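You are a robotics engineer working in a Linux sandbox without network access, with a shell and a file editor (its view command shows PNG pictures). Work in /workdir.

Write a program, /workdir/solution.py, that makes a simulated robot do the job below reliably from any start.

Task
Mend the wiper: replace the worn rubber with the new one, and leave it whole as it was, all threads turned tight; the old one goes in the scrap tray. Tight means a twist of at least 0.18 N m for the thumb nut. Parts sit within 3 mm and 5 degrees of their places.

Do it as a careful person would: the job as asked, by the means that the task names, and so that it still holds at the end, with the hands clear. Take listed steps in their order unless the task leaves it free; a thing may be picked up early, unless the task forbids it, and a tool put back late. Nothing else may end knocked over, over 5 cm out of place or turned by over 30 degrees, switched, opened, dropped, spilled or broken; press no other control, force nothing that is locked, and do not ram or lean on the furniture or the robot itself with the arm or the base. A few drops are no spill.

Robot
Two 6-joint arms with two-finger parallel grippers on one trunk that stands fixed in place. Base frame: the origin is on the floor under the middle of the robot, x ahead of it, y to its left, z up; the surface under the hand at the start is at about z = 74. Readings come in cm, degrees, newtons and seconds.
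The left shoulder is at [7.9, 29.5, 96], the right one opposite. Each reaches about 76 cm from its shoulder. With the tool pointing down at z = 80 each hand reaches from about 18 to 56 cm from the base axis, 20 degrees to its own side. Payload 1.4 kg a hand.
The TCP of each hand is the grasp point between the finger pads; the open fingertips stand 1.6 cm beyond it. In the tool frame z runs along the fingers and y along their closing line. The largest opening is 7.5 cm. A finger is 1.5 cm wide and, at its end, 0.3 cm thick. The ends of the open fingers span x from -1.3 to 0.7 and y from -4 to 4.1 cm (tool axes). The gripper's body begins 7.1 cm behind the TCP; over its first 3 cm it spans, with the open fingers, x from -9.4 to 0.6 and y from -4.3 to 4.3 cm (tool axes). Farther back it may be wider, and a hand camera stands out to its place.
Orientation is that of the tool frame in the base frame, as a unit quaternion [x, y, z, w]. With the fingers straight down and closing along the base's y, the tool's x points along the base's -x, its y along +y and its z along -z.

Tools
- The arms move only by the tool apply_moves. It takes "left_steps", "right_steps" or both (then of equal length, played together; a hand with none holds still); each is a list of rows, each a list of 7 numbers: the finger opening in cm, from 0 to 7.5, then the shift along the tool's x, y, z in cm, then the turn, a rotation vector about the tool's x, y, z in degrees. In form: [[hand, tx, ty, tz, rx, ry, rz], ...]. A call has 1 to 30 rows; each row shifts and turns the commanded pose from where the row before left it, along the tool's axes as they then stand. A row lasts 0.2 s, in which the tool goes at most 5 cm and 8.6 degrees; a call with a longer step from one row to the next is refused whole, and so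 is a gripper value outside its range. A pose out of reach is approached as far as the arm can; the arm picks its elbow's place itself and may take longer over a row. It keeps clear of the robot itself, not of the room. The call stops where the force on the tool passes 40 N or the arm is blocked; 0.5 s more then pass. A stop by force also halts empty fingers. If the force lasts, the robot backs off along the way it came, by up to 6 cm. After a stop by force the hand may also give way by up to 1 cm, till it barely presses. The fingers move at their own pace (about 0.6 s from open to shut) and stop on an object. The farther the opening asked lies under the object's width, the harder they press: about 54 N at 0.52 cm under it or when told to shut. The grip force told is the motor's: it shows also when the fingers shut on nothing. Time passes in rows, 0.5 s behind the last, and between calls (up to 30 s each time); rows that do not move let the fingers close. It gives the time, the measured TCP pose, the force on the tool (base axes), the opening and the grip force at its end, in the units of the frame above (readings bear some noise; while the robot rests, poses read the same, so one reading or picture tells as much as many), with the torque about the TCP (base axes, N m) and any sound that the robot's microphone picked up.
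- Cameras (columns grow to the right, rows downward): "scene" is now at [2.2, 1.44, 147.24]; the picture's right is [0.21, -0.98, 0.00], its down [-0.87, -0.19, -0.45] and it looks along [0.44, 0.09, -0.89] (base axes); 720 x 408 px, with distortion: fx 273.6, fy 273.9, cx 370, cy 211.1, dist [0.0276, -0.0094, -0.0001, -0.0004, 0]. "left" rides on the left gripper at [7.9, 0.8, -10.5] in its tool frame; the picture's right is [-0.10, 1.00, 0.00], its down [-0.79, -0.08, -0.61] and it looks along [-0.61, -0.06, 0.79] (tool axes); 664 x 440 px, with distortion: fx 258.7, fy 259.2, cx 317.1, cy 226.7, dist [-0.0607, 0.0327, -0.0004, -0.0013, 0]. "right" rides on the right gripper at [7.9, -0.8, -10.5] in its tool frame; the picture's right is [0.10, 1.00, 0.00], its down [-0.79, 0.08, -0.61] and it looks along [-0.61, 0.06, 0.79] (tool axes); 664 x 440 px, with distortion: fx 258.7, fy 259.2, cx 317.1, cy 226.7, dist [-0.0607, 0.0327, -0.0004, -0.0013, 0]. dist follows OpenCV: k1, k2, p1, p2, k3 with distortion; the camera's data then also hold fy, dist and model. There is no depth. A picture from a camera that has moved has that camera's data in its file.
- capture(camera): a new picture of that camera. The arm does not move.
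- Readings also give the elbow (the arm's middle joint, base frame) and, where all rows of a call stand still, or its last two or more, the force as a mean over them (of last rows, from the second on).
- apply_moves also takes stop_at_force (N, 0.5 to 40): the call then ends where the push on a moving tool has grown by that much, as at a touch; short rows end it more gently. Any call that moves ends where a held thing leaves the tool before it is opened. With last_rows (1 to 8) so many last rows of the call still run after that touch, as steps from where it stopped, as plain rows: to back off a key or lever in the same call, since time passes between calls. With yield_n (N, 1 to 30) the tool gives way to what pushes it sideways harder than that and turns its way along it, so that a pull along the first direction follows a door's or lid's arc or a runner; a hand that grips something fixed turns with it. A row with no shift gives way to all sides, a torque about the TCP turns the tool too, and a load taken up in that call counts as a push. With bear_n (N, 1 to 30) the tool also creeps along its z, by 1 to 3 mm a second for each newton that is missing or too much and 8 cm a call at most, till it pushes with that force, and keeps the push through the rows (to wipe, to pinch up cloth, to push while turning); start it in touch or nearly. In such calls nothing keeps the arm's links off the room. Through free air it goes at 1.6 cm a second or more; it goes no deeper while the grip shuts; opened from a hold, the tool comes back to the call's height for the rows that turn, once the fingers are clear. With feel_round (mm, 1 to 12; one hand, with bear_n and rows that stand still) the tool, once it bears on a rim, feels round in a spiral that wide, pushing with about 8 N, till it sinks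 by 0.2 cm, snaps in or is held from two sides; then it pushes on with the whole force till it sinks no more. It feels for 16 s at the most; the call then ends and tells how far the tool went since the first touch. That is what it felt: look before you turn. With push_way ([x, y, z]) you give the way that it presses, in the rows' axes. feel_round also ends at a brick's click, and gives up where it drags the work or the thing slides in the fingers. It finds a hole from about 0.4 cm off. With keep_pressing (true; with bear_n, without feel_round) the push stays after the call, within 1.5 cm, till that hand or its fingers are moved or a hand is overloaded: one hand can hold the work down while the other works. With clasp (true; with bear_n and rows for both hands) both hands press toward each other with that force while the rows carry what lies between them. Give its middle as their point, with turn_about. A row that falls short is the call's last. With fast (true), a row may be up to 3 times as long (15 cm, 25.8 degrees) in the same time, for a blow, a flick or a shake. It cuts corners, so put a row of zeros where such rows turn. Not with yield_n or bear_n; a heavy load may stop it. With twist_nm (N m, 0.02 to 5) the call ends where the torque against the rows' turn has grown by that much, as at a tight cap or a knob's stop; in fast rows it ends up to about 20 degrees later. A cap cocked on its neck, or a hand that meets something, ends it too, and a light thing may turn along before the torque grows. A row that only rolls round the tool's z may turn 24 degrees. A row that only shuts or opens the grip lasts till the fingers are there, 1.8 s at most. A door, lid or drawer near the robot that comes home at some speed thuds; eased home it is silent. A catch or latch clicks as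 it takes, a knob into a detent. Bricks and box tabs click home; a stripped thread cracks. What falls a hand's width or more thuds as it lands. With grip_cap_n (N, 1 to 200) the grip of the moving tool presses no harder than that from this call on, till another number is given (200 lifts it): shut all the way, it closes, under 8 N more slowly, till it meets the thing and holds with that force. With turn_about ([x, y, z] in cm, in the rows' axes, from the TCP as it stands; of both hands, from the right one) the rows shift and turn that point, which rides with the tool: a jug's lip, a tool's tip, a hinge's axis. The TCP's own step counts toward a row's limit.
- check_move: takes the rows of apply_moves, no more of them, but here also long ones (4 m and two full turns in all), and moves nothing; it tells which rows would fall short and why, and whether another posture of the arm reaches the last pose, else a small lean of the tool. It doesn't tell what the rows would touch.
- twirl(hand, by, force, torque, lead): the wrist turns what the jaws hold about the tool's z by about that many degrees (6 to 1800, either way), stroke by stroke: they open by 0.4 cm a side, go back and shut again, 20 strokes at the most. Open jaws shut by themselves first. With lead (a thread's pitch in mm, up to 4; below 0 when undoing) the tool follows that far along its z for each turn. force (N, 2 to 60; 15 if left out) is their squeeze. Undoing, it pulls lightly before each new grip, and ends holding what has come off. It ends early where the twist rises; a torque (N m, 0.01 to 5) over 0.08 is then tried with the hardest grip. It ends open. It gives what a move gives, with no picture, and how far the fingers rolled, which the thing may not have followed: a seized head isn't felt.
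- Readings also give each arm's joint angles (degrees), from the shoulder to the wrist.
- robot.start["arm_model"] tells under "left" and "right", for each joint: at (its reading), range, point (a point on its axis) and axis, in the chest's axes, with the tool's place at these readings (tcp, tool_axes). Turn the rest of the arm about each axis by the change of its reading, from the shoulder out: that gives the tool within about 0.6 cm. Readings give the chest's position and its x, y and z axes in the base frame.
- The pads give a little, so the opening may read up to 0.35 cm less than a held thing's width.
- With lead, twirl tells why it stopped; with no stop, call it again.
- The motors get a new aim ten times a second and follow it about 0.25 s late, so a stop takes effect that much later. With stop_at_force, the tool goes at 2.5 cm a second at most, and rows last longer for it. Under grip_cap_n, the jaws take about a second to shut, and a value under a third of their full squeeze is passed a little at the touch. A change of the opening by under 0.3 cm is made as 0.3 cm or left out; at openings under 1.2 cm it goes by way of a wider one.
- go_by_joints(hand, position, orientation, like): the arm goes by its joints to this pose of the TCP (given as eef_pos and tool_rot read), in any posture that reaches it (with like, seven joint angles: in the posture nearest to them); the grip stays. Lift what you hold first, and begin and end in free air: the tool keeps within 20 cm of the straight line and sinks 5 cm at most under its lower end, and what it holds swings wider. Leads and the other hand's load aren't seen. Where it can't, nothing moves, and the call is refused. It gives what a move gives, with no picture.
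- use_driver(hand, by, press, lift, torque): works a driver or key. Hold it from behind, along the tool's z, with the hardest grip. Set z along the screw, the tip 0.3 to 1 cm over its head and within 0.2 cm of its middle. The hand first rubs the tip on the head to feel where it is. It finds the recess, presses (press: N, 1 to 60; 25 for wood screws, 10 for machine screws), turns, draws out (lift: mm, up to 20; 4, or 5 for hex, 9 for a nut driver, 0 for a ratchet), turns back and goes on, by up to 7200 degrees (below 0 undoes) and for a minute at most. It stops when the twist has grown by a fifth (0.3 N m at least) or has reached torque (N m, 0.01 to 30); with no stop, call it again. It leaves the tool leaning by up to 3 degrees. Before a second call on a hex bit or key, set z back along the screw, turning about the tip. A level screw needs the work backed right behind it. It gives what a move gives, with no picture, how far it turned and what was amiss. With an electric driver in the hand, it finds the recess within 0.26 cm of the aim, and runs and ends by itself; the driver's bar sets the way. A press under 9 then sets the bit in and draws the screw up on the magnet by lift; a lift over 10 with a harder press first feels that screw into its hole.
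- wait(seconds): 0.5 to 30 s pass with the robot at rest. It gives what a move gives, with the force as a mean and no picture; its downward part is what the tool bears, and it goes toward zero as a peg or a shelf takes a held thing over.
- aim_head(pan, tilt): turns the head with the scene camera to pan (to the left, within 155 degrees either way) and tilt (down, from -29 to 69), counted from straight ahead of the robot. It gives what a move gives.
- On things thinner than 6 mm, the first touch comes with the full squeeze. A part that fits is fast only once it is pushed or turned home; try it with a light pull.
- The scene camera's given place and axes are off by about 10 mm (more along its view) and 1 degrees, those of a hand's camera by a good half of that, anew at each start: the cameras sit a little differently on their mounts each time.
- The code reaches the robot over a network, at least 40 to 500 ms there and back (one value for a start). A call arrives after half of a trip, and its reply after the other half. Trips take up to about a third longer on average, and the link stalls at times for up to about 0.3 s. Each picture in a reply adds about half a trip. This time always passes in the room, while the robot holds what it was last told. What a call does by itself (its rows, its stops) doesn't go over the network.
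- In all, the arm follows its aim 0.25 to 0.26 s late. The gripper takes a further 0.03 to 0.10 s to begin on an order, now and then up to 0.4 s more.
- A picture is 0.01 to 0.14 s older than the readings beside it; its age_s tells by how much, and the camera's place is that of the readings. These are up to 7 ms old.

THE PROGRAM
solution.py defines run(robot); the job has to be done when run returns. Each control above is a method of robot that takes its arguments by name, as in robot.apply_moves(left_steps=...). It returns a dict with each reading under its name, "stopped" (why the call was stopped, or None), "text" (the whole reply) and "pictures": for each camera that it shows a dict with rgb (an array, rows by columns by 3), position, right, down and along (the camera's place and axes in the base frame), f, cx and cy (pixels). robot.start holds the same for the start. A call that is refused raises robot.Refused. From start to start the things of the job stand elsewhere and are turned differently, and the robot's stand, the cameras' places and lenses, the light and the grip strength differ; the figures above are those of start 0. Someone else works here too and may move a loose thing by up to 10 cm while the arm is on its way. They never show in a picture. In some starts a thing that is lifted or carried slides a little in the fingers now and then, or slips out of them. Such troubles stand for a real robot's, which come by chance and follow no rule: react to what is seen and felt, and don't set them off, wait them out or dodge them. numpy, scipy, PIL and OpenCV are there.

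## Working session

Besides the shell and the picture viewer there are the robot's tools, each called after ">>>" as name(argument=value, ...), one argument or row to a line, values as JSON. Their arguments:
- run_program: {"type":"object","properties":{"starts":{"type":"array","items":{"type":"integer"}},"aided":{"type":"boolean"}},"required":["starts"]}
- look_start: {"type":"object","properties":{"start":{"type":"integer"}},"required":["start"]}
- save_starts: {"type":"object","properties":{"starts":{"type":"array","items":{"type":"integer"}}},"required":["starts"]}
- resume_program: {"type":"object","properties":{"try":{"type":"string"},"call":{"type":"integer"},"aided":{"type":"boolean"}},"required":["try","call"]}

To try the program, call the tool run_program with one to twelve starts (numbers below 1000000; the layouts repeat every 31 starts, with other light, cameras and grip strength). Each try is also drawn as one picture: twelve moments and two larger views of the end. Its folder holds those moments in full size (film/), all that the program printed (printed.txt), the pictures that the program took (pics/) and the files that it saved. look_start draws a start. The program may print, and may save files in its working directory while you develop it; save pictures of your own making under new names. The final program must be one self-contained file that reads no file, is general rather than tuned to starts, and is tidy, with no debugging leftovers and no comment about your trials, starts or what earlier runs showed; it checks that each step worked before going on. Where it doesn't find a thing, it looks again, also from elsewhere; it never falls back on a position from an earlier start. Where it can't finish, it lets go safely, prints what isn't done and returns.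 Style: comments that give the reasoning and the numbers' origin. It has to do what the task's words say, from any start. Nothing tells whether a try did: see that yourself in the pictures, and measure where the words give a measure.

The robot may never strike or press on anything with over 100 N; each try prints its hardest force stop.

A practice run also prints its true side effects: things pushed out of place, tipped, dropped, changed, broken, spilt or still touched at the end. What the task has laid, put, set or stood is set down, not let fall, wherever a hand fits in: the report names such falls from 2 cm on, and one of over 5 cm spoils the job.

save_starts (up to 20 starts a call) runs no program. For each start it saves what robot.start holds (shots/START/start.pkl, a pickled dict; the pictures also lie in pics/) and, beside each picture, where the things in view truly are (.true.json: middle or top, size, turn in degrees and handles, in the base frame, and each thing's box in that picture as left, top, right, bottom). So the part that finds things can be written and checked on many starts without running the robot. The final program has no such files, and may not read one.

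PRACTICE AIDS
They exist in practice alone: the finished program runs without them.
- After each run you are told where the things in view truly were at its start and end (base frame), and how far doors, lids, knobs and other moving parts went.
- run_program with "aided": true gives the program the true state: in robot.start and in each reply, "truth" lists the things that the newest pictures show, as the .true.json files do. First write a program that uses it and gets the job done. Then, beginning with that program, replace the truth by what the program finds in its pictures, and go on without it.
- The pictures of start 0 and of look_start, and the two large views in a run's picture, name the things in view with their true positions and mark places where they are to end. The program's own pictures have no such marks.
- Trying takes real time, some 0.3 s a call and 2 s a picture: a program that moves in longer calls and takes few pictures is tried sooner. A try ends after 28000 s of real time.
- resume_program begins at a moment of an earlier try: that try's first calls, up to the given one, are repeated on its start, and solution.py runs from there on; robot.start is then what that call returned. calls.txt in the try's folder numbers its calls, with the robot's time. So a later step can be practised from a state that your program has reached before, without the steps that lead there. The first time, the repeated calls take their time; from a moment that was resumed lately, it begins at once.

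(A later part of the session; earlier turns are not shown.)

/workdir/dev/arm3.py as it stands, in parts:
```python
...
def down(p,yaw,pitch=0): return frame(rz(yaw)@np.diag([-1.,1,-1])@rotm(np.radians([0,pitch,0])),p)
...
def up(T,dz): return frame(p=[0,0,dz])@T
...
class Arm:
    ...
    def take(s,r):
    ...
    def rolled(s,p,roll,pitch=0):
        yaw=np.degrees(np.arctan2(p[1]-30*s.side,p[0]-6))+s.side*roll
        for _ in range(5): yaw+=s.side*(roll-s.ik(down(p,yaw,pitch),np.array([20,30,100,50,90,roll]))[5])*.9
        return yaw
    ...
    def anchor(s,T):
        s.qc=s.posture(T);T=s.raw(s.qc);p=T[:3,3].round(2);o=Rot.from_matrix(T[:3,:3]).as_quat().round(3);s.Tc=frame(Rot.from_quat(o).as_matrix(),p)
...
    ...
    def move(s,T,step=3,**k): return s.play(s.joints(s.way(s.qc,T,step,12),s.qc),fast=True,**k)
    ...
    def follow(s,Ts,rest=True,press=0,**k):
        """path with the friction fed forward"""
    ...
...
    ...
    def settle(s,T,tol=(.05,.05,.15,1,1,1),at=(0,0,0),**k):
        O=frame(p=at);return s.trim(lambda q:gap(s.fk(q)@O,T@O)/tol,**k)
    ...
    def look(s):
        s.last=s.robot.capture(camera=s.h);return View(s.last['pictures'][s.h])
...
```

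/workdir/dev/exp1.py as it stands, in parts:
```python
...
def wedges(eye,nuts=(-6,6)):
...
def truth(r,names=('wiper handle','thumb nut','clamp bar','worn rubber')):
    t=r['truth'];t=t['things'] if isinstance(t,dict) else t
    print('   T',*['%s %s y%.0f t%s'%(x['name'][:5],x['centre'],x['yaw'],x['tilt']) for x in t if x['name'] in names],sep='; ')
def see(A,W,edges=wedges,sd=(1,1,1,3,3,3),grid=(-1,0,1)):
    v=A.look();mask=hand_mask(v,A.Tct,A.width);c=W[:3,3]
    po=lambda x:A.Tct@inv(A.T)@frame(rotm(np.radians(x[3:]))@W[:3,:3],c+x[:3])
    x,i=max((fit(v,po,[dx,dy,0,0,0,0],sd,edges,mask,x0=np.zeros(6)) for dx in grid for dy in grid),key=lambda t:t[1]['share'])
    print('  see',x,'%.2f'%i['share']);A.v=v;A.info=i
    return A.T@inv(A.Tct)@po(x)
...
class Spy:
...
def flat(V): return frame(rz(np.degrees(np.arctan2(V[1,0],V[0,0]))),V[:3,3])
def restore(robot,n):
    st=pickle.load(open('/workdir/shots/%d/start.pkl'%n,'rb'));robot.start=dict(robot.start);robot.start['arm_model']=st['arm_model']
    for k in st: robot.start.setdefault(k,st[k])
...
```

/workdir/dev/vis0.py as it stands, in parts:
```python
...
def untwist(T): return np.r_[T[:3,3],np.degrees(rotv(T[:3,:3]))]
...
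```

```bash
cd /workdir; cat dev/arm3.py dev/exp1.py
```

```text
from vis1 import *
from kin import *
import itertools,pickle
np.set_printoptions(suppress=True,linewidth=200,precision=2)
MID=np.array([0,-.17,-.2,0,0,-.08]);STICK=np.array([.5,1.55,1.05,1.,.8,.75]);SLIDE=np.array([.36,1.3,.75,.8,.6,.58])
GAIN=np.array([.55,1.1,1.,.8,.7,.7]);JERK=np.array([.06,.15,.25,.1,.08,.08]);THR=np.array([.52,1.45,1.05,.95,.88,.8])
KP=np.array([1.4,1.4,1.4,.175,.175,.175])
SUBSETS=[np.array(s,bool) for s in itertools.product((0,1),repeat=6) if any(s)]
def down(p,yaw,pitch=0): return frame(rz(yaw)@np.diag([-1.,1,-1])@rotm(np.radians([0,pitch,0])),p)
def gap(A,B): return np.r_[B[:3,3]-A[:3,3],np.degrees(rotv(B[:3,:3]@A[:3,:3].T))]
def shifted(A,g): return frame(rotm(np.radians(g[3:]))@A[:3,:3],A[:3,3]+g[:3])
def up(T,dz): return frame(p=[0,0,dz])@T
def between(A,B,step,turn):
    g=gap(A,B);n=int(max(1,np.ceil(np.linalg.norm(g[:3])/step),np.ceil(np.linalg.norm(g[3:])/turn)))
    return [shifted(A,g*t) for t in np.arange(1,n+1)/n]
class Arm:
    def __init__(s,robot,h):
        s.robot=robot;s.h=h;s.off=np.zeros(6);s.side=1 if h=='left' else -1;s.K=Kin(robot.start,h);s.log=[];s.qc=None;s.take(robot.start);s.qc=s.q;s.Tc=s.raw(s.q);s.grip=7.5
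        s.thr=np.array([STICK,STICK])*.95;s.known=False
    def take(s,r):
        s.r=r;h=s.h;q=np.array(r[h+'_joint angles'])[J];T=tool(r,h);a,A,Jm=s.K.fk(q,True)
        w=np.array([100]*3+[15]*3)
        s.q=q+np.linalg.lstsq(np.vstack([Jm*w[:,None],np.eye(6)*25]),np.r_[gap(frame(A,a),T)*w,np.zeros(6)],rcond=None)[0]
        s.lag=np.zeros(6) if s.qc is None else s.qc-s.q-MID
        s.T=s.fk(s.q);s.Jm=s.K.fk(s.q+s.off,True)[2];s.width=r[h+'_gripper_width']
        s.F=np.array(r.get(h+'_mean force',r[h+'_force']));s.M=np.array(r[h+'_moment'])
        s.tau=s.Jm.T@np.r_[s.F*.01*180/np.pi,s.M]
        return r
    def raw(s,q): p,R=s.K.fk(q);return frame(R,p)
    def fk(s,q): return s.raw(q+s.off)
    def ik(s,T,q=None): return s.K.ik(T[:3,3],T[:3,:3],(s.q if q is None else q)+s.off)-s.off
    @property
    def cmd(s): return s.fk(s.qc)
    def rolled(s,p,roll,pitch=0):
        yaw=np.degrees(np.arctan2(p[1]-30*s.side,p[0]-6))+s.side*roll
        for _ in range(5): yaw+=s.side*(roll-s.ik(down(p,yaw,pitch),np.array([20,30,100,50,90,roll]))[5])*.9
        return yaw
    def play(s,Q,**k):
        Q=np.array(Q);assert (Q>s.K.lim[:,0]).all() and (Q<s.K.lim[:,1]).all(),Q[-1]
        for i in range(0,len(Q),30):
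            rows=[]
            for q in Q[i:i+30]: x=untwist(inv(s.Tc)@s.raw(q)).round(2);rows.append([float(s.grip),*x.tolist()]);s.qc=q;s.Tc=s.Tc@twist(x)
            r=s.take(s.robot.apply_moves(**{s.h+'_steps':rows},**k))
            if r['stopped'] or 'out of reach' in r['text']: s.qc=s.q;s.Tc=s.raw(s.q);s.known=False;break
        return r
    def anchor(s,T):
        s.qc=s.posture(T);T=s.raw(s.qc);p=T[:3,3].round(2);o=Rot.from_matrix(T[:3,:3]).as_quat().round(3);s.Tc=frame(Rot.from_quat(o).as_matrix(),p)
        s.take(s.robot.go_by_joints(hand=s.h,position=p.tolist(),orientation=o.tolist()));s.known=True
    def joints(s,Ts,q):
        Q=[q]
        for T in Ts: Q.append(s.ik(T,Q[-1]))
        return np.array(Q[1:])
    def posture(s,T):
        az=np.degrees(np.arctan2(T[1,3]-30*s.side,T[0,3]-6));yaw=np.degrees(np.arctan2(T[0,1]*-1,T[1,1]))
        return s.ik(T,np.array([-s.side*az,30,100,50,90,(s.side*(yaw-az)+180)%360-180]))
    def way(s,q,T,step,turn):
        A=s.fk(q);d=s.posture(T)-q;yaw=s.side*(d[5]-d[0]);g=gap(A,frame(rz(-yaw)@T[:3,:3],T[:3,3]))
        n=int(max(1,np.ceil(np.linalg.norm(g[:3])/step),np.ceil((abs(yaw)+np.linalg.norm(g[3:]))/turn)))
        return [frame(rz(yaw*t)@rotm(np.radians(g[3:]*t))@A[:3,:3],A[:3,3]+g[:3]*t) for t in np.arange(1,n+1)/n]
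    def move(s,T,step=3,**k): return s.play(s.joints(s.way(s.qc,T,step,12),s.qc),fast=True,**k)
    def push(s,q,n): return -n*s.K.fk(q+s.off,True)[2][2]*.01*180/np.pi/KP
    def follow(s,Ts,rest=True,press=0,**k):
        """path with the friction fed forward"""
        Q=[s.q]
        for T in Ts: Q.append(s.ik(T,Q[-1]))
        Q=np.array(Q);at=Q[0].copy();lead=np.zeros(6);out=[]
        for q in Q[1:]:
            go=np.abs(q-at)>.6*JERK;lead=np.where(go,np.sign(q-at),lead);at=np.where(go,q,at)
            out.append(at+MID+lead*SLIDE+s.push(q,press))
        if rest: out+=[out[-1],Q[-1]+MID]
        return s.play(out,fast=True,**k)
    def glide(s,T,step=.4,turn=3,**k): return s.follow(s.way(s.q,T,step,turn),**k)
    def jaws(s,w,n=1,**k): s.grip=w;return s.play([s.qc]*n,**k)
    def relax(s): return s.play([s.q+MID],fast=True)
    def trim(s,miss,tries=12,verbose=False):
        """pulses until every part of miss(pose) is within 1"""
        thr=np.array([THR,THR]);j=np.arange(6)
        for it in range(tries):
            q=s.q;e=miss(q)
            if verbose: print('   ',it,e)
            if np.abs(e).max()<1: return it
            Jm=np.array([(e-miss(q+d))/.02 for d in np.eye(6)*.02]).T
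            lev=(Jm**2).sum(0);best=None
            for m in SUBSETS:
                A=Jm[:,m];d=np.zeros(6);d[m]=np.linalg.solve(A.T@A+np.diag(.02*lev[m]+.05),A.T@e)
                c=((e-Jm@d)**2).sum()+(lev*(JERK**2+(.15*d)**2))[m].sum()
                if best is None or c<best[0]:best=c,d
            d=best[1];sg=np.sign(d);k=(sg>0).astype(int)
            a=sg*(thr[k,j]+np.minimum(np.abs(d),1.5)*(.9/GAIN-1)+np.abs(d))
            s.play([q+MID+a]*2+[q+MID+d],fast=True)
            s.log.append((q,d,a,s.q-q))
            if verbose: print('          d',d,'a',a,'moved',s.q-q)
            m=(s.q-q)*sg;thr[k,j]+=np.abs(sg)*np.where(m<.3*np.abs(d),.15*THR,np.clip(.5*(.9*np.abs(d)-m)/GAIN,-.25,.25))
        return tries
    def settle(s,T,tol=(.05,.05,.15,1,1,1),at=(0,0,0),**k):
        O=frame(p=at);return s.trim(lambda q:gap(s.fk(q)@O,T@O)/tol,**k)
    def landing(s,q,z,at):
        q=q.copy();O=frame(p=at)
        for _ in range(2):
            a=(s.fk(q)@O)[2,3];q[1]+=(z-a)/((s.fk(q+[0,.1,0,0,0,0])@O)[2,3]-a)*.1
        return q
    def aim(s,T,hover,tol,at=(0,0,0),**k):
        O=frame(p=at);G=T@O
        def miss(q):
            e=gap(s.fk(s.landing(q,G[2,3],at))@O,G);e[2]=G[2,3]+hover-(s.fk(q)@O)[2,3];return e/tol
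        return s.trim(miss,**k)
    def nod(s,dz,rest=True):
        q=s.q;d=np.zeros(6);d[1]=dz/s.Jm[2,1];lead=np.sign(d)*SLIDE
        n=int(np.ceil(abs(dz)/.2))
        return s.play([q+MID+lead+d*t for t in np.arange(1,n+1)/n]+[q+MID+lead+d]+[q+MID+d]*rest,fast=True)
    def look(s):
        s.last=s.robot.capture(camera=s.h);return View(s.last['pictures'][s.h])
    def show(s,tag=''):
        print(tag,s.r['time_s'],'p',s.T[:3,3],'lag',s.lag,'F',s.F,s.M,'w',s.width,s.r[s.h+'_finger_force'])
from arm3 import *
F_,X_,T0_=pickle.load(open('/workdir/dev/finger2.pkl','rb'))
NB=[(np.array([s-1.3,-1.3,2.5]),np.array([s+1.3,1.3,4])) for s in(-6,6)]
def wedges(eye,nuts=(-6,6)):
    r=box_edges(RUB,eye,ORANGE,top=True);r=r[r[:,1]<-1.3];b=box_edges(BAR,eye,DARK)
    E=np.vstack([r,b]);h=hidden(E[:,:3],eye,BAR)|hidden(E[:,:3],eye,GRIP)
    for n in NB: h|=hidden(E[:,:3],eye,n)
    o=[E[~h]]
    for s in nuts:
        t=ring([s,0,4],1.27,YEL);f=((eye-t[:,:3])*t[:,6:9]).sum(1)<0;o.append(t[f])
        o.append(ring([s,0,4],.3,-YEL,8))
    return np.vstack(o)
def mount(start,h):
    k=20+(h=='right');return twist(X_[k])@T0_[k]
def truth(r,names=('wiper handle','thumb nut','clamp bar','worn rubber')):
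    t=r['truth'];t=t['things'] if isinstance(t,dict) else t
    print('   T',*['%s %s y%.0f t%s'%(x['name'][:5],x['centre'],x['yaw'],x['tilt']) for x in t if x['name'] in names],sep='; ')
def see(A,W,edges=wedges,sd=(1,1,1,3,3,3),grid=(-1,0,1)):
    v=A.look();mask=hand_mask(v,A.Tct,A.width);c=W[:3,3]
    po=lambda x:A.Tct@inv(A.T)@frame(rotm(np.radians(x[3:]))@W[:3,:3],c+x[:3])
    x,i=max((fit(v,po,[dx,dy,0,0,0,0],sd,edges,mask,x0=np.zeros(6)) for dx in grid for dy in grid),key=lambda t:t[1]['share'])
    print('  see',x,'%.2f'%i['share']);A.v=v;A.info=i
    return A.T@inv(A.Tct)@po(x)
def txt(r):
    print('   >',' / '.join(l for l in r['text'].split('\n') if not l.startswith(('left_','right_','chest','head','time'))))
def gbj(A,T):
    r=A.take(A.robot.go_by_joints(hand=A.h,position=T[:3,3].tolist(),orientation=Rot.from_matrix(T[:3,:3]).as_quat().tolist()));A.cmd=T;return r
class Spy:
    def __init__(s,r): s.r=r;s.start=r.start;s.n=0
    def __getattr__(s,k):
        f=getattr(s.r,k)
        def g(**a):
            r=f(**a);s.n+=1
            t=[l for l in r['text'].split('\n') if not l.startswith(('left_','right_','chest','head','time','left joints','right joints'))]
            if k not in('capture','check_move') and any(t): print('   >',s.n,k,' / '.join(t))
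            return r
        return g
from mountfit import fit_mount
from scipy.optimize import least_squares
def things(r):
    t=r['truth'];return t['things'] if isinstance(t,dict) else t
def calibrate(A,W,u):
    obs=[]
    for uu,z,roll,pitch in[(u,9,0,0),(u,7,-100,0),(u,7,-35,0),(u,7,35,0),(u,7,100,0),(0,8,50,-12),(0,8,-50,-12),(u,12,0,10)]:
        p=ap(W,[uu,0,z]);A.move(down(p,A.rolled(p,roll,pitch),pitch));A.relax();Wk=see(A,W,grid=(-1,0,1))
        if A.info['share']>.6: obs.append((A.q,inv(A.T)@Wk,Wk,np.linalg.cholesky(np.linalg.inv(np.linalg.inv(A.info['H'])*4+np.diag([.04,.04,.04,.3,.3,.15])**2)).T))
    def res(x): return np.concatenate([L@gap(shifted(W,np.r_[x[6:9],0,0,x[9]]),A.raw(q+x[:6])@Ttw) for q,Ttw,Wk,L in obs]+[x[:6]/[1,1.5,2,3,3,3],x[8:9]/.5])
    r=least_squares(res,np.zeros(10),loss='soft_l1');x=r.x;A.off=x[:6];A.take(A.r);W=shifted(W,np.r_[x[6:9],0,0,x[9]])
    print('cal',x,np.std([gap(W,A.fk(q)@Ttw) for q,Ttw,_,_ in obs],0));return W
def flat(V): return frame(rz(np.degrees(np.arctan2(V[1,0],V[0,0]))),V[:3,3])
def restore(robot,n):
    st=pickle.load(open('/workdir/shots/%d/start.pkl'%n,'rb'));robot.start=dict(robot.start);robot.start['arm_model']=st['arm_model']
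    for k in st: robot.start.setdefault(k,st[k])
def probe(A,tag):
    q=A.qc.copy();a=STICK+.9;o=[]
    for t0,t1 in((0,1),(1,-1),(-1,1)):
        A.play([q+a*t for t in np.linspace(t0,t1,8)[1:]],fast=True);o.append(A.q-q)
    A.play([q],fast=True);m=(o[0]+o[2])/4+o[1]/2+MID;print(tag,'offset',m,gap(A.fk(q),A.fk(q+m)),'band',a-(o[0]+o[2])/4+o[1]/2)
```

```bash
cd /workdir; python3 - <<'E'
import json,pickle
t=json.load(open([__import__('glob').glob('shots/10/**/*scene*.true.json',recursive=True)][0][0]))
print(json.dumps(t)[:3000])
s=pickle.load(open('shots/10/start.pkl','rb'));print(s.keys());print(s['arm_model']['right']);print({k:(v if k!='rgb' else v.shape) for k,v in s['pictures']['scene'].items()})
E
ls shots/10 shots/10/*; cat dev/mont.py; ls runs/026_start10 runs/026_start10/pics | head -50
```

```text
{"time_s": 0.0, "things": [{"name": "wiper handle", "centre": [40.7, -1.1, 75.8], "size": [22.0, 9.2, 3.6], "yaw": -90.0, "tilt": 0, "foot_top_z": [74.0, 77.6], "box": [341, 223, 424, 248]}, {"name": "new rubber", "centre": [51.9, -28.2, 75.0], "size": [22.0, 4.5, 0.9], "yaw": -125.0, "tilt": 0, "foot_top_z": [74.6, 75.5], "box": [489, 203, 524, 235]}, {"name": "clamp bar", "centre": [37.7, -1.1, 76.0], "size": [22.0, 2.2, 1.0], "yaw": -90.0, "tilt": 0, "foot_top_z": [75.5, 76.5], "box": [340, 243, 428, 256]}, {"name": "thumb nut", "centre": [37.7, 4.9, 77.2], "size": [2.6, 2.6, 1.5], "yaw": -90.0, "tilt": 0, "foot_top_z": [76.5, 78.0], "box": [354, 241, 364, 251]}, {"name": "thumb nut", "centre": [37.7, -7.1, 77.2], "size": [2.6, 2.6, 1.5], "yaw": -90.0, "tilt": 0, "foot_top_z": [76.5, 78.0], "box": [402, 242, 413, 253]}, {"name": "worn rubber", "centre": [36.7, -1.1, 75.0], "size": [22.0, 4.5, 0.9], "yaw": -90.0, "tilt": 0, "foot_top_z": [74.6, 75.5], "box": [339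, 252, 428, 265]}, {"name": "scrap", "top": [53.3, 24.6, 74.4], "size": [9.4, 25.4], "yaw": -79.0}, {"name": "spare rubber board", "centre": [52.0, -22.3, 74.3], "size": [14.0, 25.0, 0.6], "yaw": -94.0, "tilt": 0, "foot_top_z": [74.0, 74.6], "box": [434, 171, 489, 252]}, {"name": "scrap tray", "centre": [53.3, 24.6, 75.1], "size": [10.0, 26.0, 2.2], "yaw": -79.0, "tilt": 0, "foot_top_z": [74.0, 76.2], "box": [274, 162, 314, 241]}]}
dict_keys(['stopped', 'text', 'time_s', 'left_eef_pos', 'left_tool_rot', 'left_force', 'left_moment', 'left_gripper_width', 'left_finger_force', 'left_joint angles', 'left_elbow', 'right_eef_pos', 'right_tool_rot', 'right_force', 'right_moment', 'right_gripper_width', 'right_finger_force', 'right_joint angles', 'right_elbow', 'chest position', 'chest axes', 'head pan, tilt', 'pictures', 'arm_model'])
{'at': [30.43, 14.12, 0.0, 93.71, 71.89, 90.24, 29.59], 'range': [[-148.0, 173.0], [-88.0, 118.0], [0.0, 0.0], [2.0, 175.0], [-88.0, 88.0], [2.0, 178.0], [-118.0, 118.0]], 'point': [[6.0, -30.0, -4.09], [7.72, -28.98, 0.0], [7.72, -28.98, 0.0], [13.28, -25.72, 25.6], [34.97, -12.98, 23.81], [38.41, -10.97, 16.43], [35.03, -12.97, 12.88]], 'axis': [[0.0, 0.0, 1.0], [-0.5064, 0.8623, 0.0], [0.0, 0.0, 0.0], [-0.5064, 0.8623, 0.0], [-0.5064, 0.8623, 0.0], [-0.8623, -0.5064, -0.0048], [0.0063, -0.0011, -1.0]], 'slides': [False, False, False, False, False, False, False], 'tcp': [30.71, -13.05, -0.24], 'tool_axes': [[-0.9999, -0.0146, -0.0062], [-0.0146, 0.9999, -0.0012], [0.0063, -0.0011, -1.0]]}
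{'position': array([  3.29,   0.27, 148.13]), 'right': array([ 0.0344, -0.9994,  0.    ]), 'down': array([-0.8322, -0.0286, -0.5537]), 'along': array([ 0.5534,  0.019 , -0.8327]), 'f': 310.7, 'cx': 370.0, 'cy': 211.1, 'fy': 311.1, 'dist': array([ 0.0276, -0.0094, -0.0001, -0.0004,  0.    ]), 'model': 'radial', 'age_s': 0.12, 'rgb': (408, 720, 3)}
shots/10/start.pkl

shots/10:
pics
start.pkl

shots/10/pics:
000_left.json
000_left.png
000_left.true.json
000_right.json
000_right.png
000_right.true.json
000_scene.json
000_scene.png
000_scene.true.json
import sys,glob
from PIL import Image,ImageDraw
def mont(fs,out='/tmp/m.png',cols=3,crop=None,scale=1):
    ims=[Image.open(f).convert('RGB') for f in fs]
    if crop: ims=[i.crop(crop) for i in ims]
    if scale!=1: ims=[i.resize((int(i.width*scale),int(i.height*scale)),Image.LANCZOS) for i in ims]
    w=max(i.width for i in ims);h=max(i.height for i in ims)
    M=Image.new('RGB',(w*cols,h*((len(ims)+cols-1)//cols)))
    for k,(i,f) in enumerate(zip(ims,fs)):
        ImageDraw.Draw(i).text((2,2),f.split('/')[-1],fill=(255,255,0))
        M.paste(i,((k%cols)*w,(k//cols)*h))
    M.save(out)
if __name__=='__main__':
    import argparse
    a=argparse.ArgumentParser();a.add_argument('f',nargs='+');a.add_argument('-c',type=int,default=3);a.add_argument('-s',type=float,default=1);a.add_argument('-r');a.add_argument('-o',default='/tmp/m.png')
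    a=a.parse_args();mont(a.f,a.o,a.c,tuple(map(int,a.r.split(','))) if a.r else None,a.s)
runs/026_start10:
calls.txt
film
film.png
pics
printed.txt
solution.py
state.pkl

runs/026_start10/pics:
255_right.json
255_right.png
259_right.json
259_right.png
261_right.json
261_right.png
267_right.json
267_right.png
269_right.json
269_right.png
273_right.json
273_right.png
279_right.json
279_right.png
282_right.json
282_right.png
289_right.json
289_right.png
293_right.json
293_right.png
299_right.json
299_right.png
307_right.json
307_right.png
313_right.json
313_right.png
318_right.json
318_right.png
324_right.json
324_right.png
328_right.json
328_right.png
335_right.json
335_right.png
339_right.json
339_right.png
345_right.json
345_right.png
349_right.json
349_right.png
```

View /workdir/start0/pics/000_scene.png

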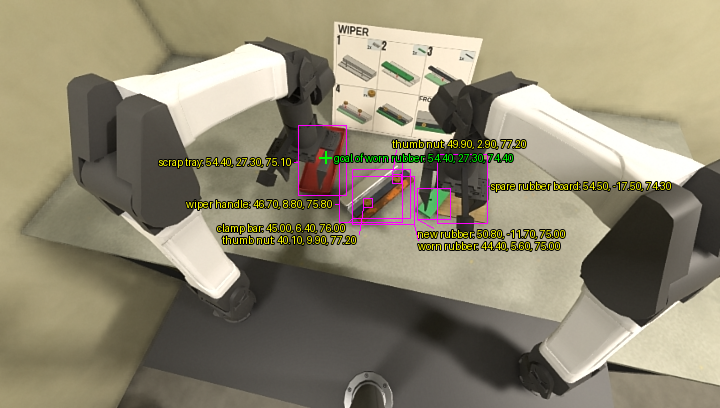

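```bash
cd /workdir; python3 dev/mont.py runs/026_start10/pics/255_right.png runs/026_start10/pics/273_right.png shots/10/pics/000_left.png shots/10/pics/000_right.png -c 2; cat runs/026_start10/printed.txt | tail -40
```

```text
  see [-0.06 -0.12  0.04 -0.04 -0.12  0.09] 0.78
1 379.7 [-0.05 -0.01  4.72] lag [ 0.07 -0.69  1.51 -0.43  0.68  3.28] tau [ 0.35 -1.05 -1.46 -0.7  -0.16  0.06] M 0.06
   T; wiper [40.7, -1.3, 75.8] y-90 t0; thumb [37.7, 4.7, 77.2] y-90 t0; thumb [37.8, -7.3, 77.7] y130 t0
  see [-0.05  0.01 -0.    0.   -0.17 -0.11] 0.72
2 396.2 [0.04 0.03 4.65] lag [ 0.22 -0.7   1.51 -0.44  0.67  3.46] tau [ 0.41 -1.17 -1.61 -0.67 -0.2   0.12] M 0.02
   T; wiper [40.7, -1.4, 75.8] y-90 t0; thumb [37.7, 4.6, 77.2] y-90 t0; thumb [37.7, -7.4, 77.7] y-95 t0
  see [-0.03 -0.01 -0.    0.03 -0.16 -0.05] 0.71
3 416.6 [0.05 0.03 4.58] lag [ 0.15 -0.83  1.78 -0.79  0.47  3.47] tau [ 0.21 -1.53 -1.72 -0.7  -0.13  0.08] M 0.04
   T; wiper [40.7, -1.4, 75.8] y-90 t0; thumb [37.7, 4.6, 77.2] y-90 t0; thumb [37.7, -7.4, 77.6] y40 t0
  see [-0.02 -0.07 -0.03  0.05 -0.09 -0.19] 0.74
4 433.3 [0.12 0.05 4.57] lag [ 0.2  -0.36  1.08 -0.08  0.38  3.2 ] tau [-0.17 -0.91 -1.51 -0.73  0.16  0.09] M 0.07
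   T; wiper [40.7, -1.5, 75.8] y-90 t0; thumb [37.7, 4.6, 77.2] y-90 t0; thumb [37.7, -7.4, 77.5] y175 t0
  see [ 0.01 -0.03  0.03 -0.02 -0.2  -0.  ] 0.72
5 450.3 [0.03 0.02 4.45] lag [ 0.15 -0.75  1.57 -0.82  0.66  1.73] tau [ 0.3  -1.29 -1.6  -0.84 -0.12  0.05] M 0.06
   T; wiper [40.7, -1.5, 75.8] y-90 t0; thumb [37.7, 4.5, 77.2] y-90 t0; thumb [37.6, -7.5, 77.5] y-51 t0
  see [-0.01 -0.03  0.01  0.05 -0.2  -0.19] 0.74
6 467.2 [-0.13 -0.08  4.38] lag [ 0.18 -0.92  1.73 -0.66  0.1   3.52] tau [-0.14 -1.16 -1.07 -0.44  0.02  0.02] M 0.03
   T; wiper [40.6, -1.5, 75.8] y-90 t0; thumb [37.7, 4.5, 77.2] y-90 t0; thumb [37.6, -7.5, 77.4] y85 t0
  see [ 0.01 -0.03 -0.   -0.03 -0.19 -0.03] 0.71
7 482.6 [-0.02 -0.03  4.34] lag [ 0.   -0.66  1.48 -0.49  0.48  3.21] tau [-0.05 -1.16 -1.29 -0.57  0.02  0.01] M 0.08
   T; wiper [40.6, -1.5, 75.8] y-90 t0; thumb [37.7, 4.5, 77.2] y-90 t0; thumb [37.6, -7.5, 77.3] y-140 t0
  see [-0.05 -0.04 -0.02 -0.05 -0.18 -0.04] 0.74
8 497.2 [ 0.12 -0.01  4.32] lag [-0.45  2.   -0.46  0.16 -0.34  2.54] tau [-0.03 -0.53  0.45  0.82  0.04  0.01] M 0.07
8 498.6 [0.07 0.06 4.31] lag [-0.35  2.08 -0.48  0.08 -0.45  3.52] tau [-0.14 -0.47  0.74  1.06  0.08 -0.02] M 0.07
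8 500.0 [0.1  0.13 4.34] lag [-0.49 -0.67  1.41 -1.55  0.66  3.17] tau [ 0.18 -1.55 -1.77 -0.85 -0.08 -0.02] M 0.08
8 501.4 [0.09 0.07 4.33] lag [-0.42 -0.58  1.3  -0.91 -0.08  3.3 ] tau [-0.22 -1.32 -1.19 -0.47  0.09  0.01] M 0.03
8 502.9 [-0.06 -0.1   4.29] lag [ 0.18 -0.63  1.31 -0.55 -0.01  2.29] tau [-0.45 -1.49 -1.64 -0.77  0.13  0.08] M 0.04
   T; wiper [40.6, -1.6, 75.8] y-91 t0; thumb [37.6, 4.4, 77.2] y-90 t0; thumb [37.5, -7.6, 77.3] y-6 t0
  see [-0.08 -0.07  0.   -0.14 -0.21 -0.11] 0.70
9 515.3 [0.1  0.08 4.26] lag [-0.28  2.   -0.38  0.25 -0.67  2.61] tau [-0.17 -0.87  0.12  0.68  0.1   0.03] M 0.03
9 516.7 [0.12 0.09 4.26] lag [-0.43  2.26 -0.8   0.4  -0.19  3.64] tau [-0.07 -0.22  0.61  0.79  0.07 -0.07] M 0.1
9 518.1 [0.05 0.14 4.33] lag [-0.57 -0.67  1.55 -1.68  0.66  3.46] tau [-0.33 -1.63 -1.8  -0.77 -0.01 -0.1 ] M 0.1
9 519.5 [0.03 0.1  4.32] lag [-0.51 -0.28  0.92 -0.31 -0.08  3.86] tau [-0.02 -1.7  -1.9  -0.79 -0.   -0.08] M 0.21
9 520.9 [-0.03 -0.32  4.25] lag [ 0.12 -0.56  1.26 -0.62  0.02  4.38] tau [-0.05 -1.01 -1.32 -0.56  0.03 -0.11] M 0.23
   T; wiper [41.4, -2.4, 75.8] y-102 t0; thumb [39.8, 4.1, 77.2] y-102 t0; thumb [37.2, -7.7, 77.2] y134 t0
  see [-0.49 -0.19 -1.13 -0.08  0.06 -2.35] 0.13
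10 547.1 [-0.01  0.55  5.3 ] lag [-0.45  3.08  0.47 -1.42 -2.32  4.54] tau [ 0.21 -2.28 -0.66  0.77  0.22 -0.15] M 0.2
10 549.0 [-0.11  0.42  5.32] lag [-0.16  3.23  0.47 -1.26 -0.92  1.14] tau [-0.78 -2.87 -0.49  1.08  0.35 -0.06] M 0.03
10 550.4 [-0.11  0.37  5.36] lag [-0.69  0.69  2.02 -2.81  0.22  5.  ] tau [ 0.53 -3.03 -2.5  -0.52  0.   -0.3 ] M 0.36
   T; wiper [41.5, -2.4, 75.8] y-103 t0; thumb [39.9, 4.1, 77.2] y-103 t0; thumb [37.2, -7.6, 77.2] y41 t0
```

View /tmp/m.png

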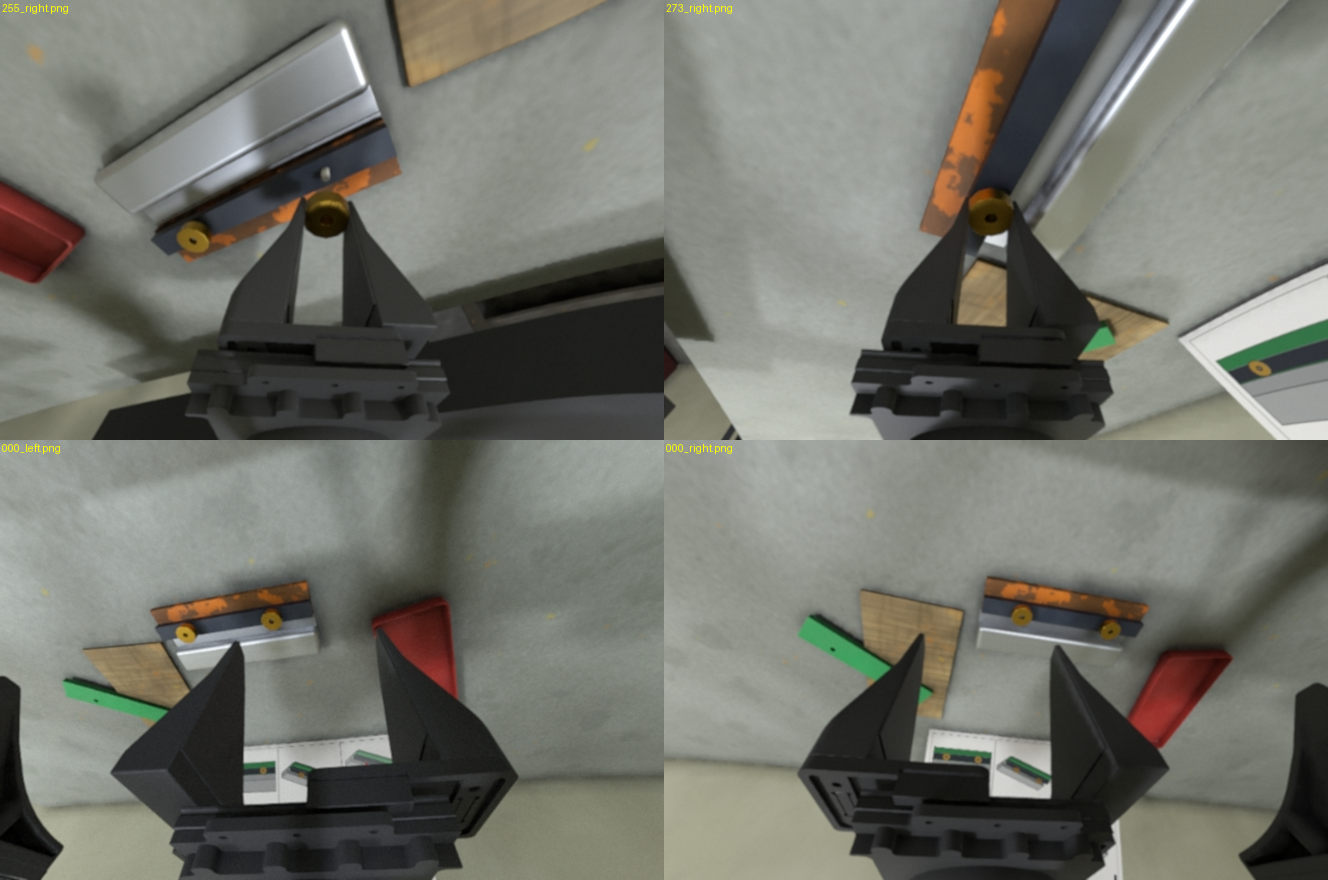

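```bash
cd /workdir; grep -n "" runs/026_start10/calls.txt | sed -n '322,352p' | cut -c1-150; head -5 runs/026_start10/printed.txt
```

```text
322:322 503.8 s apply_moves
323:323 504.7 s apply_moves
324:324 505.5 s apply_moves
325:325 509.9 s apply_moves
326:326 511.5 s apply_moves
327:327 511.6 s capture
328:328 513.8 s apply_moves
329:329 515.3 s apply_moves
330:330 516.7 s apply_moves
331:331 518.1 s apply_moves
332:332 519.5 s apply_moves
333:333 520.9 s apply_moves
334:334 520.9 s capture
335:335 521.8 s apply_moves
336:336 522.7 s apply_moves
337:337 523.5 s apply_moves
338:338 527.9 s apply_moves
339:339 529.3 s apply_moves
340:340 529.4 s capture
341:341 530.6 s apply_moves
342:342 531.8 s apply_moves
343:343 533.0 s apply_moves
344:344 534.2 s apply_moves
345:345 535.4 s apply_moves
346:346 536.6 s apply_moves
347:347 537.8 s apply_moves
348:348 539.0 s apply_moves
349:349 540.1 s apply_moves
350:350 541.3 s apply_moves
351:351 542.5 s apply_moves
352:352 543.7 s apply_moves
  see [-0.13  0.01 -0.03  0.1  -0.31 -0.09] 0.75
  see [ 0.03  0.04  0.04  0.   -0.31  0.07] 0.74
(-0.11, -0.12) 2 [-0.12 -0.2   4.89] [-0.08  0.06  0.1   0.28 -0.1   0.01]
[-0.1  -0.18  4.88] [ 0.03  0.45  0.    0.01 -0.01  0.01]
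   T; wiper [40.8, -1.3, 75.8] y-90 t0; thumb [37.8, 4.7, 77.2] y-90 t0; thumb [37.8, -7.3, 77.8] y-144 t0
```

```bash
cd /workdir; cat > solution.py <<'E'
import sys; sys.path.insert(0,'/workdir/dev')
from exp1 import *
def run(robot):
    robot=Spy(robot);restore(robot,10)
    R=Arm(robot,'right');R.off,R.Tct,W,R.qc=pickle.load(open('/workdir/runs/018_start10/state.pkl','rb'));R.grip=4.8;R.take(R.r);R.anchor(up(R.T,1))
    SD=(1,1,1,.5,.5,3);N=('wiper handle','thumb nut');ed=lambda e:wedges(e,(-6,));log=[]
    p=ap(W,[6,0,5]);Y1=R.rolled(p,-105);Y0=R.rolled(p,105);at=lambda z,y,d=(0,0):down(ap(W,[6+d[0],d[1],z]),y)
    loc=lambda:untwist(inv(W)@R.T)[:3]-[6,0,0];z=4.3
    for k in range(2):
        R.move(at(z+1.5,Y1));R.relax();W=flat(see(R,W,ed,SD));R.glide(at(z,Y1));W=flat(see(R,W,ed,SD,grid=(0,)));R.settle(at(z,Y1),(.1,.1,.15,1.2,1.2,3));R.jaws(0,grip_cap_n=60)
        parts=21
        for a in range(parts):
            R.follow([at(z,Y1+(Y0-Y1)*t) for t in np.linspace(a/parts,(a+1)/parts,3)[1:]]+[at(z,Y1+(Y0-Y1)*(a+1)/parts)]*2,press=15,rest=False);print(k,a,'q5 %.1f'%R.q[5],loc(),'lag',R.lag,'F',R.F,'M',R.M[2],R.width)
            if R.M[2]>.2: R.look();truth(R.last,N)
        R.look();truth(R.last,N);R.relax();R.jaws(4.8);R.move(up(R.T,1.5))
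        break
E
```

```text
(no output)
```

>>> resume_program(
  try="026_start10",
  call=324,
  aided=true,
)

```text
start 10: the program ran to its end; ended at 547 s after 33 calls; force stops 0; side effects: none; picture: runs/027_start10/film.png
truly, at the start (base frame, cm): wiper handle middle [40.7, -1.1, 75.8], turned -90.0 degrees; new rubber middle [51.9, -28.2, 75.0], turned -125.0 degrees; clamp bar middle [37.7, -1.1, 76.0], turned -90.0 degrees; thumb nut middle [37.7, 4.9, 77.2], turned -90.0 degrees; thumb nut middle [37.7, -7.1, 77.2], turned -90.0 degrees; worn rubber middle [36.7, -1.1, 75.0], turned -90.0 degrees; scrap top [53.3, 24.6, 74.4], turned -79.0 degrees; spare rubber board middle [52.0, -22.3, 74.3], turned -94.0 degrees; scrap tray middle [53.3, 24.6, 75.1], turned -79.0 degrees
truly, at the end (base frame, cm): wiper handle middle [40.5, -1.6, 75.8], turned -91.0 degrees; new rubber middle [51.9, -28.2, 75.0], turned -125.0 degrees; clamp bar middle [37.5, -1.6, 76.0], turned -91.0 degrees; thumb nut middle [37.6, 4.4, 77.2], turned -91.0 degrees; thumb nut middle [37.3, -7.6, 77.2], turned 129.0 degrees; worn rubber middle [36.5, -1.5, 75.0], turned -91.0 degrees; scrap top [53.3, 24.6, 74.4], turned -79.0 degrees; spare rubber board middle [52.0, -22.3, 74.3], turned -94.0 degrees; scrap tray middle [53.3, 24.6, 75.1], turned -79.0 degrees; wiper leaflet middle [78.5, 2.5, 87.3], turned -90.0 degrees
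 [ 0.01  0.01  0.01 -0.01 -0.18  0.24] 0.77
0 0 q5 -94.9 [ 0.12 -0.14  4.09] lag [ 0.52  5.1   1.08  1.27 -4.    1.57] F [-1.5  -1.18 16.44] M 0.07 2.33
0 1 q5 -84.1 [ 0.06 -0.13  4.08] lag [ 0.41  4.84  1.43  0.24 -2.93  1.4 ] F [-1.25 -1.04 15.56] M 0.08 2.32
0 2 q5 -73.7 [ 0.21 -0.02  4.1 ] lag [-0.15  4.85  1.37 -0.41 -3.01  1.37] F [-0.92 -1.44 15.66] M 0.11 2.32
0 3 q5 -63.4 [0.17 0.01 4.1 ] lag [-0.21  4.73  1.54 -1.19 -3.48  1.28] F [-1.8  -1.75 15.49] M 0.08 2.32
0 4 q5 -53.6 [ 0.17 -0.02  4.11] lag [-0.27  4.71  1.53 -1.88 -3.13  1.54] F [-0.6  -1.2  15.22] M 0.07 2.32
0 5 q5 -43.3 [0.17 0.   4.1 ] lag [-0.24  4.57  1.74 -2.52 -3.34  1.09] F [-2.41 -1.1  15.81] M 0.08 2.32
0 6 q5 -33.9 [ 0.1  -0.03  4.11] lag [-0.3   4.76  1.43 -2.62 -2.66  1.44] F [-1.96 -1.94 15.64] M 0.1 2.32
0 7 q5 -24.4 [ 0.13 -0.01  4.12] lag [-0.34  5.06  0.9  -2.4  -1.06  1.57] F [-1.   -1.13 14.89] M 0.14 2.32
0 8 q5 -14.5 [ 0.11 -0.    4.13] lag [-0.31  4.64  1.64 -3.35 -1.06  1.22] F [-2.66 -2.7  14.97] M 0.13 2.32
0 9 q5 -5.3 [ 0.14 -0.01  4.11] lag [-0.37  4.94  1.92 -2.92 -0.53  1.56] F [ 1.37  0.96 17.58] M 0.14 2.32
0 10 q5 4.1 [0.11 0.01 4.16] lag [-0.37  2.47  1.92 -2.82 -0.46  1.67] F [ 2.37  2.   12.74] M 0.13 2.32
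0 11 q5 13.8 [0.1  0.02 4.15] lag [-0.34  2.69  2.13 -3.85  0.19  1.49] F [ 3.32  1.86 12.69] M 0.14 2.31
0 12 q5 23.3 [0.11 0.04 4.17] lag [-0.45  2.55  2.46 -3.96  1.07  1.55] F [ 3.21  1.52 12.41] M 0.13 2.31
0 13 q5 33.0 [0.11 0.03 4.15] lag [-0.43  2.67  2.24 -3.39  1.02  1.44] F [ 3.11  1.97 12.63] M 0.14 2.31
0 14 q5 42.7 [0.11 0.06 4.14] lag [-0.5   2.41  2.72 -3.42  1.32  1.46] F [ 2.54  2.07 12.36] M 0.14 2.31
0 15 q5 52.5 [0.12 0.06 4.14] lag [-0.47  2.56  2.49 -2.66  1.77  1.45] F [ 3.07  2.19 12.89] M 0.16 2.32
0 16 q5 62.7 [0.14 0.04 4.13] lag [-0.56  2.63  2.42 -2.06  1.87  1.24] F [ 3.    2.05 11.22] M 0.13 2.32
0 17 q5 73.0 [0.14 0.02 4.12] lag [-0.6   2.6   2.49 -1.5   2.02  1.06] F [ 3.39  2.43 12.09] M 0.12 2.32
0 18 q5 83.0 [0.15 0.03 4.1 ] lag [-0.58  2.31  3.03 -1.33  2.17  1.34] F [ 1.52  1.86 12.71] M 0.1 2.32
0 19 q5 93.9 [0.18 0.   4.09] lag [-0.53  2.45  2.78 -0.42  2.23  0.96] F [ 3.48  3.19 11.94] M 0.11 2.32
0 20 q5 104.1 [ 0.07 -0.1   4.07] lag [0.06 2.4  2.83 0.35 2.29 1.55] F [ 3.73  2.4  11.99] M 0.24 2.32
   T; wiper [40.5, -1.6, 75.8] y-91 t0; thumb [37.6, 4.4, 77.2] y-91 t0; thumb [37.3, -7.6, 77.2] y129 t0
   T; wiper [40.5, -1.6, 75.8] y-91 t0; thumb [37.6, 4.4, 77.2] y-91 t0; thumb [37.3, -7.6, 77.2] y129 t0
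```

```bash
cd /workdir; sed -i 's/for k in range(2):/for k in range(1):/; s/parts=21/parts=42/; s/if R.M\[2\]>.2: R.look();truth(R.last,N)/if a%2: R.look();truth(R.last,N)\n            if a>22 or "crack" in R.r["text"]: break/' solution.py; sed -i "s/print(k,a,'q5 %.1f'%R.q\[5\],loc(),'lag',R.lag,'F',R.F,'M',R.M\[2\],R.width)/print(a,'q5 %.1f'%R.q[5],loc(),'lag %.1f'%R.lag[5],'F',R.F.round(),'M',R.M[2],'tau %.2f'%R.tau[5],R.width)/" solution.py; tail -3 runs/027_start10/calls.txt; tail -8 solution.py
```

```text
355 545.3 s apply_moves
356 546.3 s apply_moves
357 547.1 s apply_moves
        R.move(at(z+1.5,Y1));R.relax();W=flat(see(R,W,ed,SD));R.glide(at(z,Y1));W=flat(see(R,W,ed,SD,grid=(0,)));R.settle(at(z,Y1),(.1,.1,.15,1.2,1.2,3));R.jaws(0,grip_cap_n=60)
        parts=42
        for a in range(parts):
            R.follow([at(z,Y1+(Y0-Y1)*t) for t in np.linspace(a/parts,(a+1)/parts,3)[1:]]+[at(z,Y1+(Y0-Y1)*(a+1)/parts)]*2,press=15,rest=False);print(a,'q5 %.1f'%R.q[5],loc(),'lag %.1f'%R.lag[5],'F',R.F.round(),'M',R.M[2],'tau %.2f'%R.tau[5],R.width)
            if a%2: R.look();truth(R.last,N)
            if a>22 or "crack" in R.r["text"]: break
        R.look();truth(R.last,N);R.relax();R.jaws(4.8);R.move(up(R.T,1.5))
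        break
```

>>> resume_program(
  try="027_start10",
  call=357,
  aided=true,
)

```text
start 10: the program ran to its end; ended at 595 s after 48 calls; force stops 0; side effects: none; picture: runs/028_start10/film.png
truly, at the start (base frame, cm): wiper handle middle [40.7, -1.1, 75.8], turned -90.0 degrees; new rubber middle [51.9, -28.2, 75.0], turned -125.0 degrees; clamp bar middle [37.7, -1.1, 76.0], turned -90.0 degrees; thumb nut middle [37.7, 4.9, 77.2], turned -90.0 degrees; thumb nut middle [37.7, -7.1, 77.2], turned -90.0 degrees; worn rubber middle [36.7, -1.1, 75.0], turned -90.0 degrees; scrap top [53.3, 24.6, 74.4], turned -79.0 degrees; spare rubber board middle [52.0, -22.3, 74.3], turned -94.0 degrees; scrap tray middle [53.3, 24.6, 75.1], turned -79.0 degrees
truly, at the end (base frame, cm): wiper handle middle [43.9, -8.7, 75.8], turned -158.0 degrees; new rubber middle [52.0, -29.6, 75.0], turned -119.0 degrees; clamp bar middle [42.9, -6.0, 76.0], turned -158.0 degrees; thumb nut middle [48.4, -3.7, 77.2], turned -158.0 degrees; thumb nut middle [37.3, -8.2, 77.2], turned 3.0 degrees; worn rubber middle [42.5, -5.1, 75.0], turned -158.0 degrees; scrap top [53.3, 24.6, 74.4], turned -79.0 degrees; spare rubber board middle [51.4, -23.8, 74.3], turned -88.0 degrees; scrap tray middle [53.3, 24.6, 75.1], turned -79.0 degrees; wiper leaflet middle [78.5, 2.5, 87.3], turned -90.0 degrees
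, 75.8] y-93 t0; thumb [37.8, 4.5, 77.2] y-93 t0; thumb [37.2, -7.5, 77.2] y98 t0
6 q5 -69.5 [-0.05 -0.22  4.02] lag 2.3 F [-1. -0. 15.] M 0.19 tau -0.13 2.32
7 q5 -64.2 [-0.06 -0.22  4.03] lag 2.1 F [-1. -0. 15.] M 0.21 tau -0.17 2.32
   T; wiper [40.5, -1.7, 75.8] y-93 t0; thumb [37.8, 4.5, 77.2] y-93 t0; thumb [37.2, -7.5, 77.2] y87 t0
8 q5 -58.8 [-0.09 -0.21  4.02] lag 1.7 F [-2. -1. 15.] M 0.16 tau -0.06 2.32
9 q5 -56.4 [-0.09 -0.19  4.03] lag 4.3 F [-2. -2. 16.] M 0.62 tau -0.50 2.33
   T; wiper [40.5, -1.7, 75.8] y-93 t0; thumb [37.8, 4.5, 77.2] y-93 t0; thumb [37.2, -7.5, 77.2] y79 t0
10 q5 -51.8 [0.06 0.15 4.04] lag 4.6 F [-0. -1. 14.] M 0.55 tau -0.53 2.33
11 q5 -47.2 [0.2  0.38 4.03] lag 4.9 F [-1. -2. 14.] M 0.58 tau -0.55 2.33
   T; wiper [42.0, -2.6, 75.8] y-102 t0; thumb [40.3, 3.9, 77.2] y-102 t0; thumb [37.8, -7.8, 77.2] y69 t0
12 q5 -42.8 [0.28 0.24 4.05] lag 5.4 F [ 1. -2. 13.] M 0.63 tau -0.67 2.33
13 q5 -38.3 [0.35 0.38 4.07] lag 5.8 F [ 0. -3. 14.] M 0.71 tau -0.74 2.33
   T; wiper [42.7, -3.5, 75.8] y-110 t0; thumb [41.9, 3.2, 77.2] y-110 t0; thumb [37.7, -8.0, 77.2] y59 t0
14 q5 -33.3 [0.53 0.51 4.05] lag 5.6 F [-0. -3. 14.] M 0.67 tau -0.71 2.34
15 q5 -28.5 [0.45 0.3  4.04] lag 5.6 F [-1. -3. 14.] M 0.7 tau -0.74 2.34
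   T; wiper [43.2, -4.4, 75.8] y-119 t0; thumb [43.5, 2.3, 77.2] y-119 t0; thumb [37.6, -8.1, 77.2] y49 t0
16 q5 -23.7 [0.61 0.38 4.03] lag 5.6 F [-0. -3. 14.] M 0.73 tau -0.78 2.34
17 q5 -18.6 [0.53 0.19 4.05] lag 5.3 F [ 1. -3. 15.] M 0.67 tau -0.77 2.34
   T; wiper [43.6, -5.4, 75.8] y-128 t0; thumb [44.9, 1.2, 77.2] y-128 t0; thumb [37.5, -8.2, 77.2] y38 t0
18 q5 -12.5 [0.43 0.08 4.14] lag 4.0 F [-1. -3.  8.] M 0.53 tau -0.58 2.34
19 q5 -8.5 [0.53 0.12 4.1 ] lag 4.8 F [-2. -4. 11.] M 0.56 tau -0.62 2.34
   T; wiper [43.8, -6.5, 75.8] y-139 t0; thumb [46.4, -0.3, 77.2] y-139 t0; thumb [37.3, -8.2, 77.2] y27 t0
20 q5 -3.8 [0.6  0.13 4.11] lag 4.8 F [-1. -3. 11.] M 0.63 tau -0.71 2.34
21 q5 1.3 [0.57 0.13 4.11] lag 4.5 F [-0. -2.  9.] M 0.55 tau -0.62 2.34
   T; wiper [44.0, -7.7, 75.8] y-149 t0; thumb [47.6, -2.1, 77.2] y-149 t0; thumb [37.3, -8.3, 77.2] y16 t0
22 q5 6.0 [0.5  0.12 4.14] lag 4.5 F [-1. -2.  9.] M 0.58 tau -0.66 2.34
23 q5 12.6 [0.54 0.07 4.1 ] lag 2.6 F [ 3.  0. 12.] M 0.26 tau -0.31 2.34
   T; wiper [43.9, -8.7, 75.8] y-158 t0; thumb [48.4, -3.7, 77.2] y-158 t0; thumb [37.3, -8.2, 77.2] y4 t0
   T; wiper [43.9, -8.7, 75.8] y-158 t0; thumb [48.4, -3.7, 77.2] y-158 t0; thumb [37.3, -8.2, 77.2] y4 t0
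```

```bash
cd /workdir; d=$(ls -d runs/* | tail -1); head -20 $d/printed.txt
```

```text
  see [-0.42 -0.29  0.09 -0.26  0.34 -1.11] 0.68
  see [-0.02  0.03  0.02 -0.27  0.34  0.25] 0.64
0 q5 -100.8 [-0.11 -0.48  4.01] lag 2.1 F [-2. -2. 15.] M 0.29 tau -0.16 2.34
1 q5 -95.5 [-0.04 -0.38  4.02] lag 2.2 F [-1. -0. 15.] M 0.16 tau -0.11 2.34
   T; wiper [40.5, -1.6, 75.8] y-93 t0; thumb [37.8, 4.5, 77.2] y-93 t0; thumb [37.2, -7.5, 77.2] y120 t0
2 q5 -89.4 [ 0.01 -0.28  4.  ] lag 1.4 F [-3. -0. 15.] M 0.17 tau -0.05 2.33
3 q5 -84.9 [-0.   -0.25  4.  ] lag 2.2 F [-2. -0. 15.] M 0.18 tau -0.09 2.33
   T; wiper [40.5, -1.6, 75.8] y-93 t0; thumb [37.8, 4.5, 77.2] y-93 t0; thumb [37.2, -7.5, 77.2] y109 t0
4 q5 -79.5 [-0.01 -0.24  4.01] lag 2.0 F [-2. -1. 15.] M 0.19 tau -0.07 2.33
5 q5 -74.2 [-0.05 -0.23  4.03] lag 1.9 F [-1. -1. 14.] M 0.17 tau -0.10 2.33
   T; wiper [40.5, -1.7, 75.8] y-93 t0; thumb [37.8, 4.5, 77.2] y-93 t0; thumb [37.2, -7.5, 77.2] y98 t0
6 q5 -69.5 [-0.05 -0.22  4.02] lag 2.3 F [-1. -0. 15.] M 0.19 tau -0.13 2.32
7 q5 -64.2 [-0.06 -0.22  4.03] lag 2.1 F [-1. -0. 15.] M 0.21 tau -0.17 2.32
   T; wiper [40.5, -1.7, 75.8] y-93 t0; thumb [37.8, 4.5, 77.2] y-93 t0; thumb [37.2, -7.5, 77.2] y87 t0
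8 q5 -58.8 [-0.09 -0.21  4.02] lag 1.7 F [-2. -1. 15.] M 0.16 tau -0.06 2.32
9 q5 -56.4 [-0.09 -0.19  4.03] lag 4.3 F [-2. -2. 16.] M 0.62 tau -0.50 2.33
   T; wiper [40.5, -1.7, 75.8] y-93 t0; thumb [37.8, 4.5, 77.2] y-93 t0; thumb [37.2, -7.5, 77.2] y79 t0
10 q5 -51.8 [0.06 0.15 4.04] lag 4.6 F [-0. -1. 14.] M 0.55 tau -0.53 2.33
11 q5 -47.2 [0.2  0.38 4.03] lag 4.9 F [-1. -2. 14.] M 0.58 tau -0.55 2.33
   T; wiper [42.0, -2.6, 75.8] y-102 t0; thumb [40.3, 3.9, 77.2] y-102 t0; thumb [37.8, -7.8, 77.2] y69 t0
```

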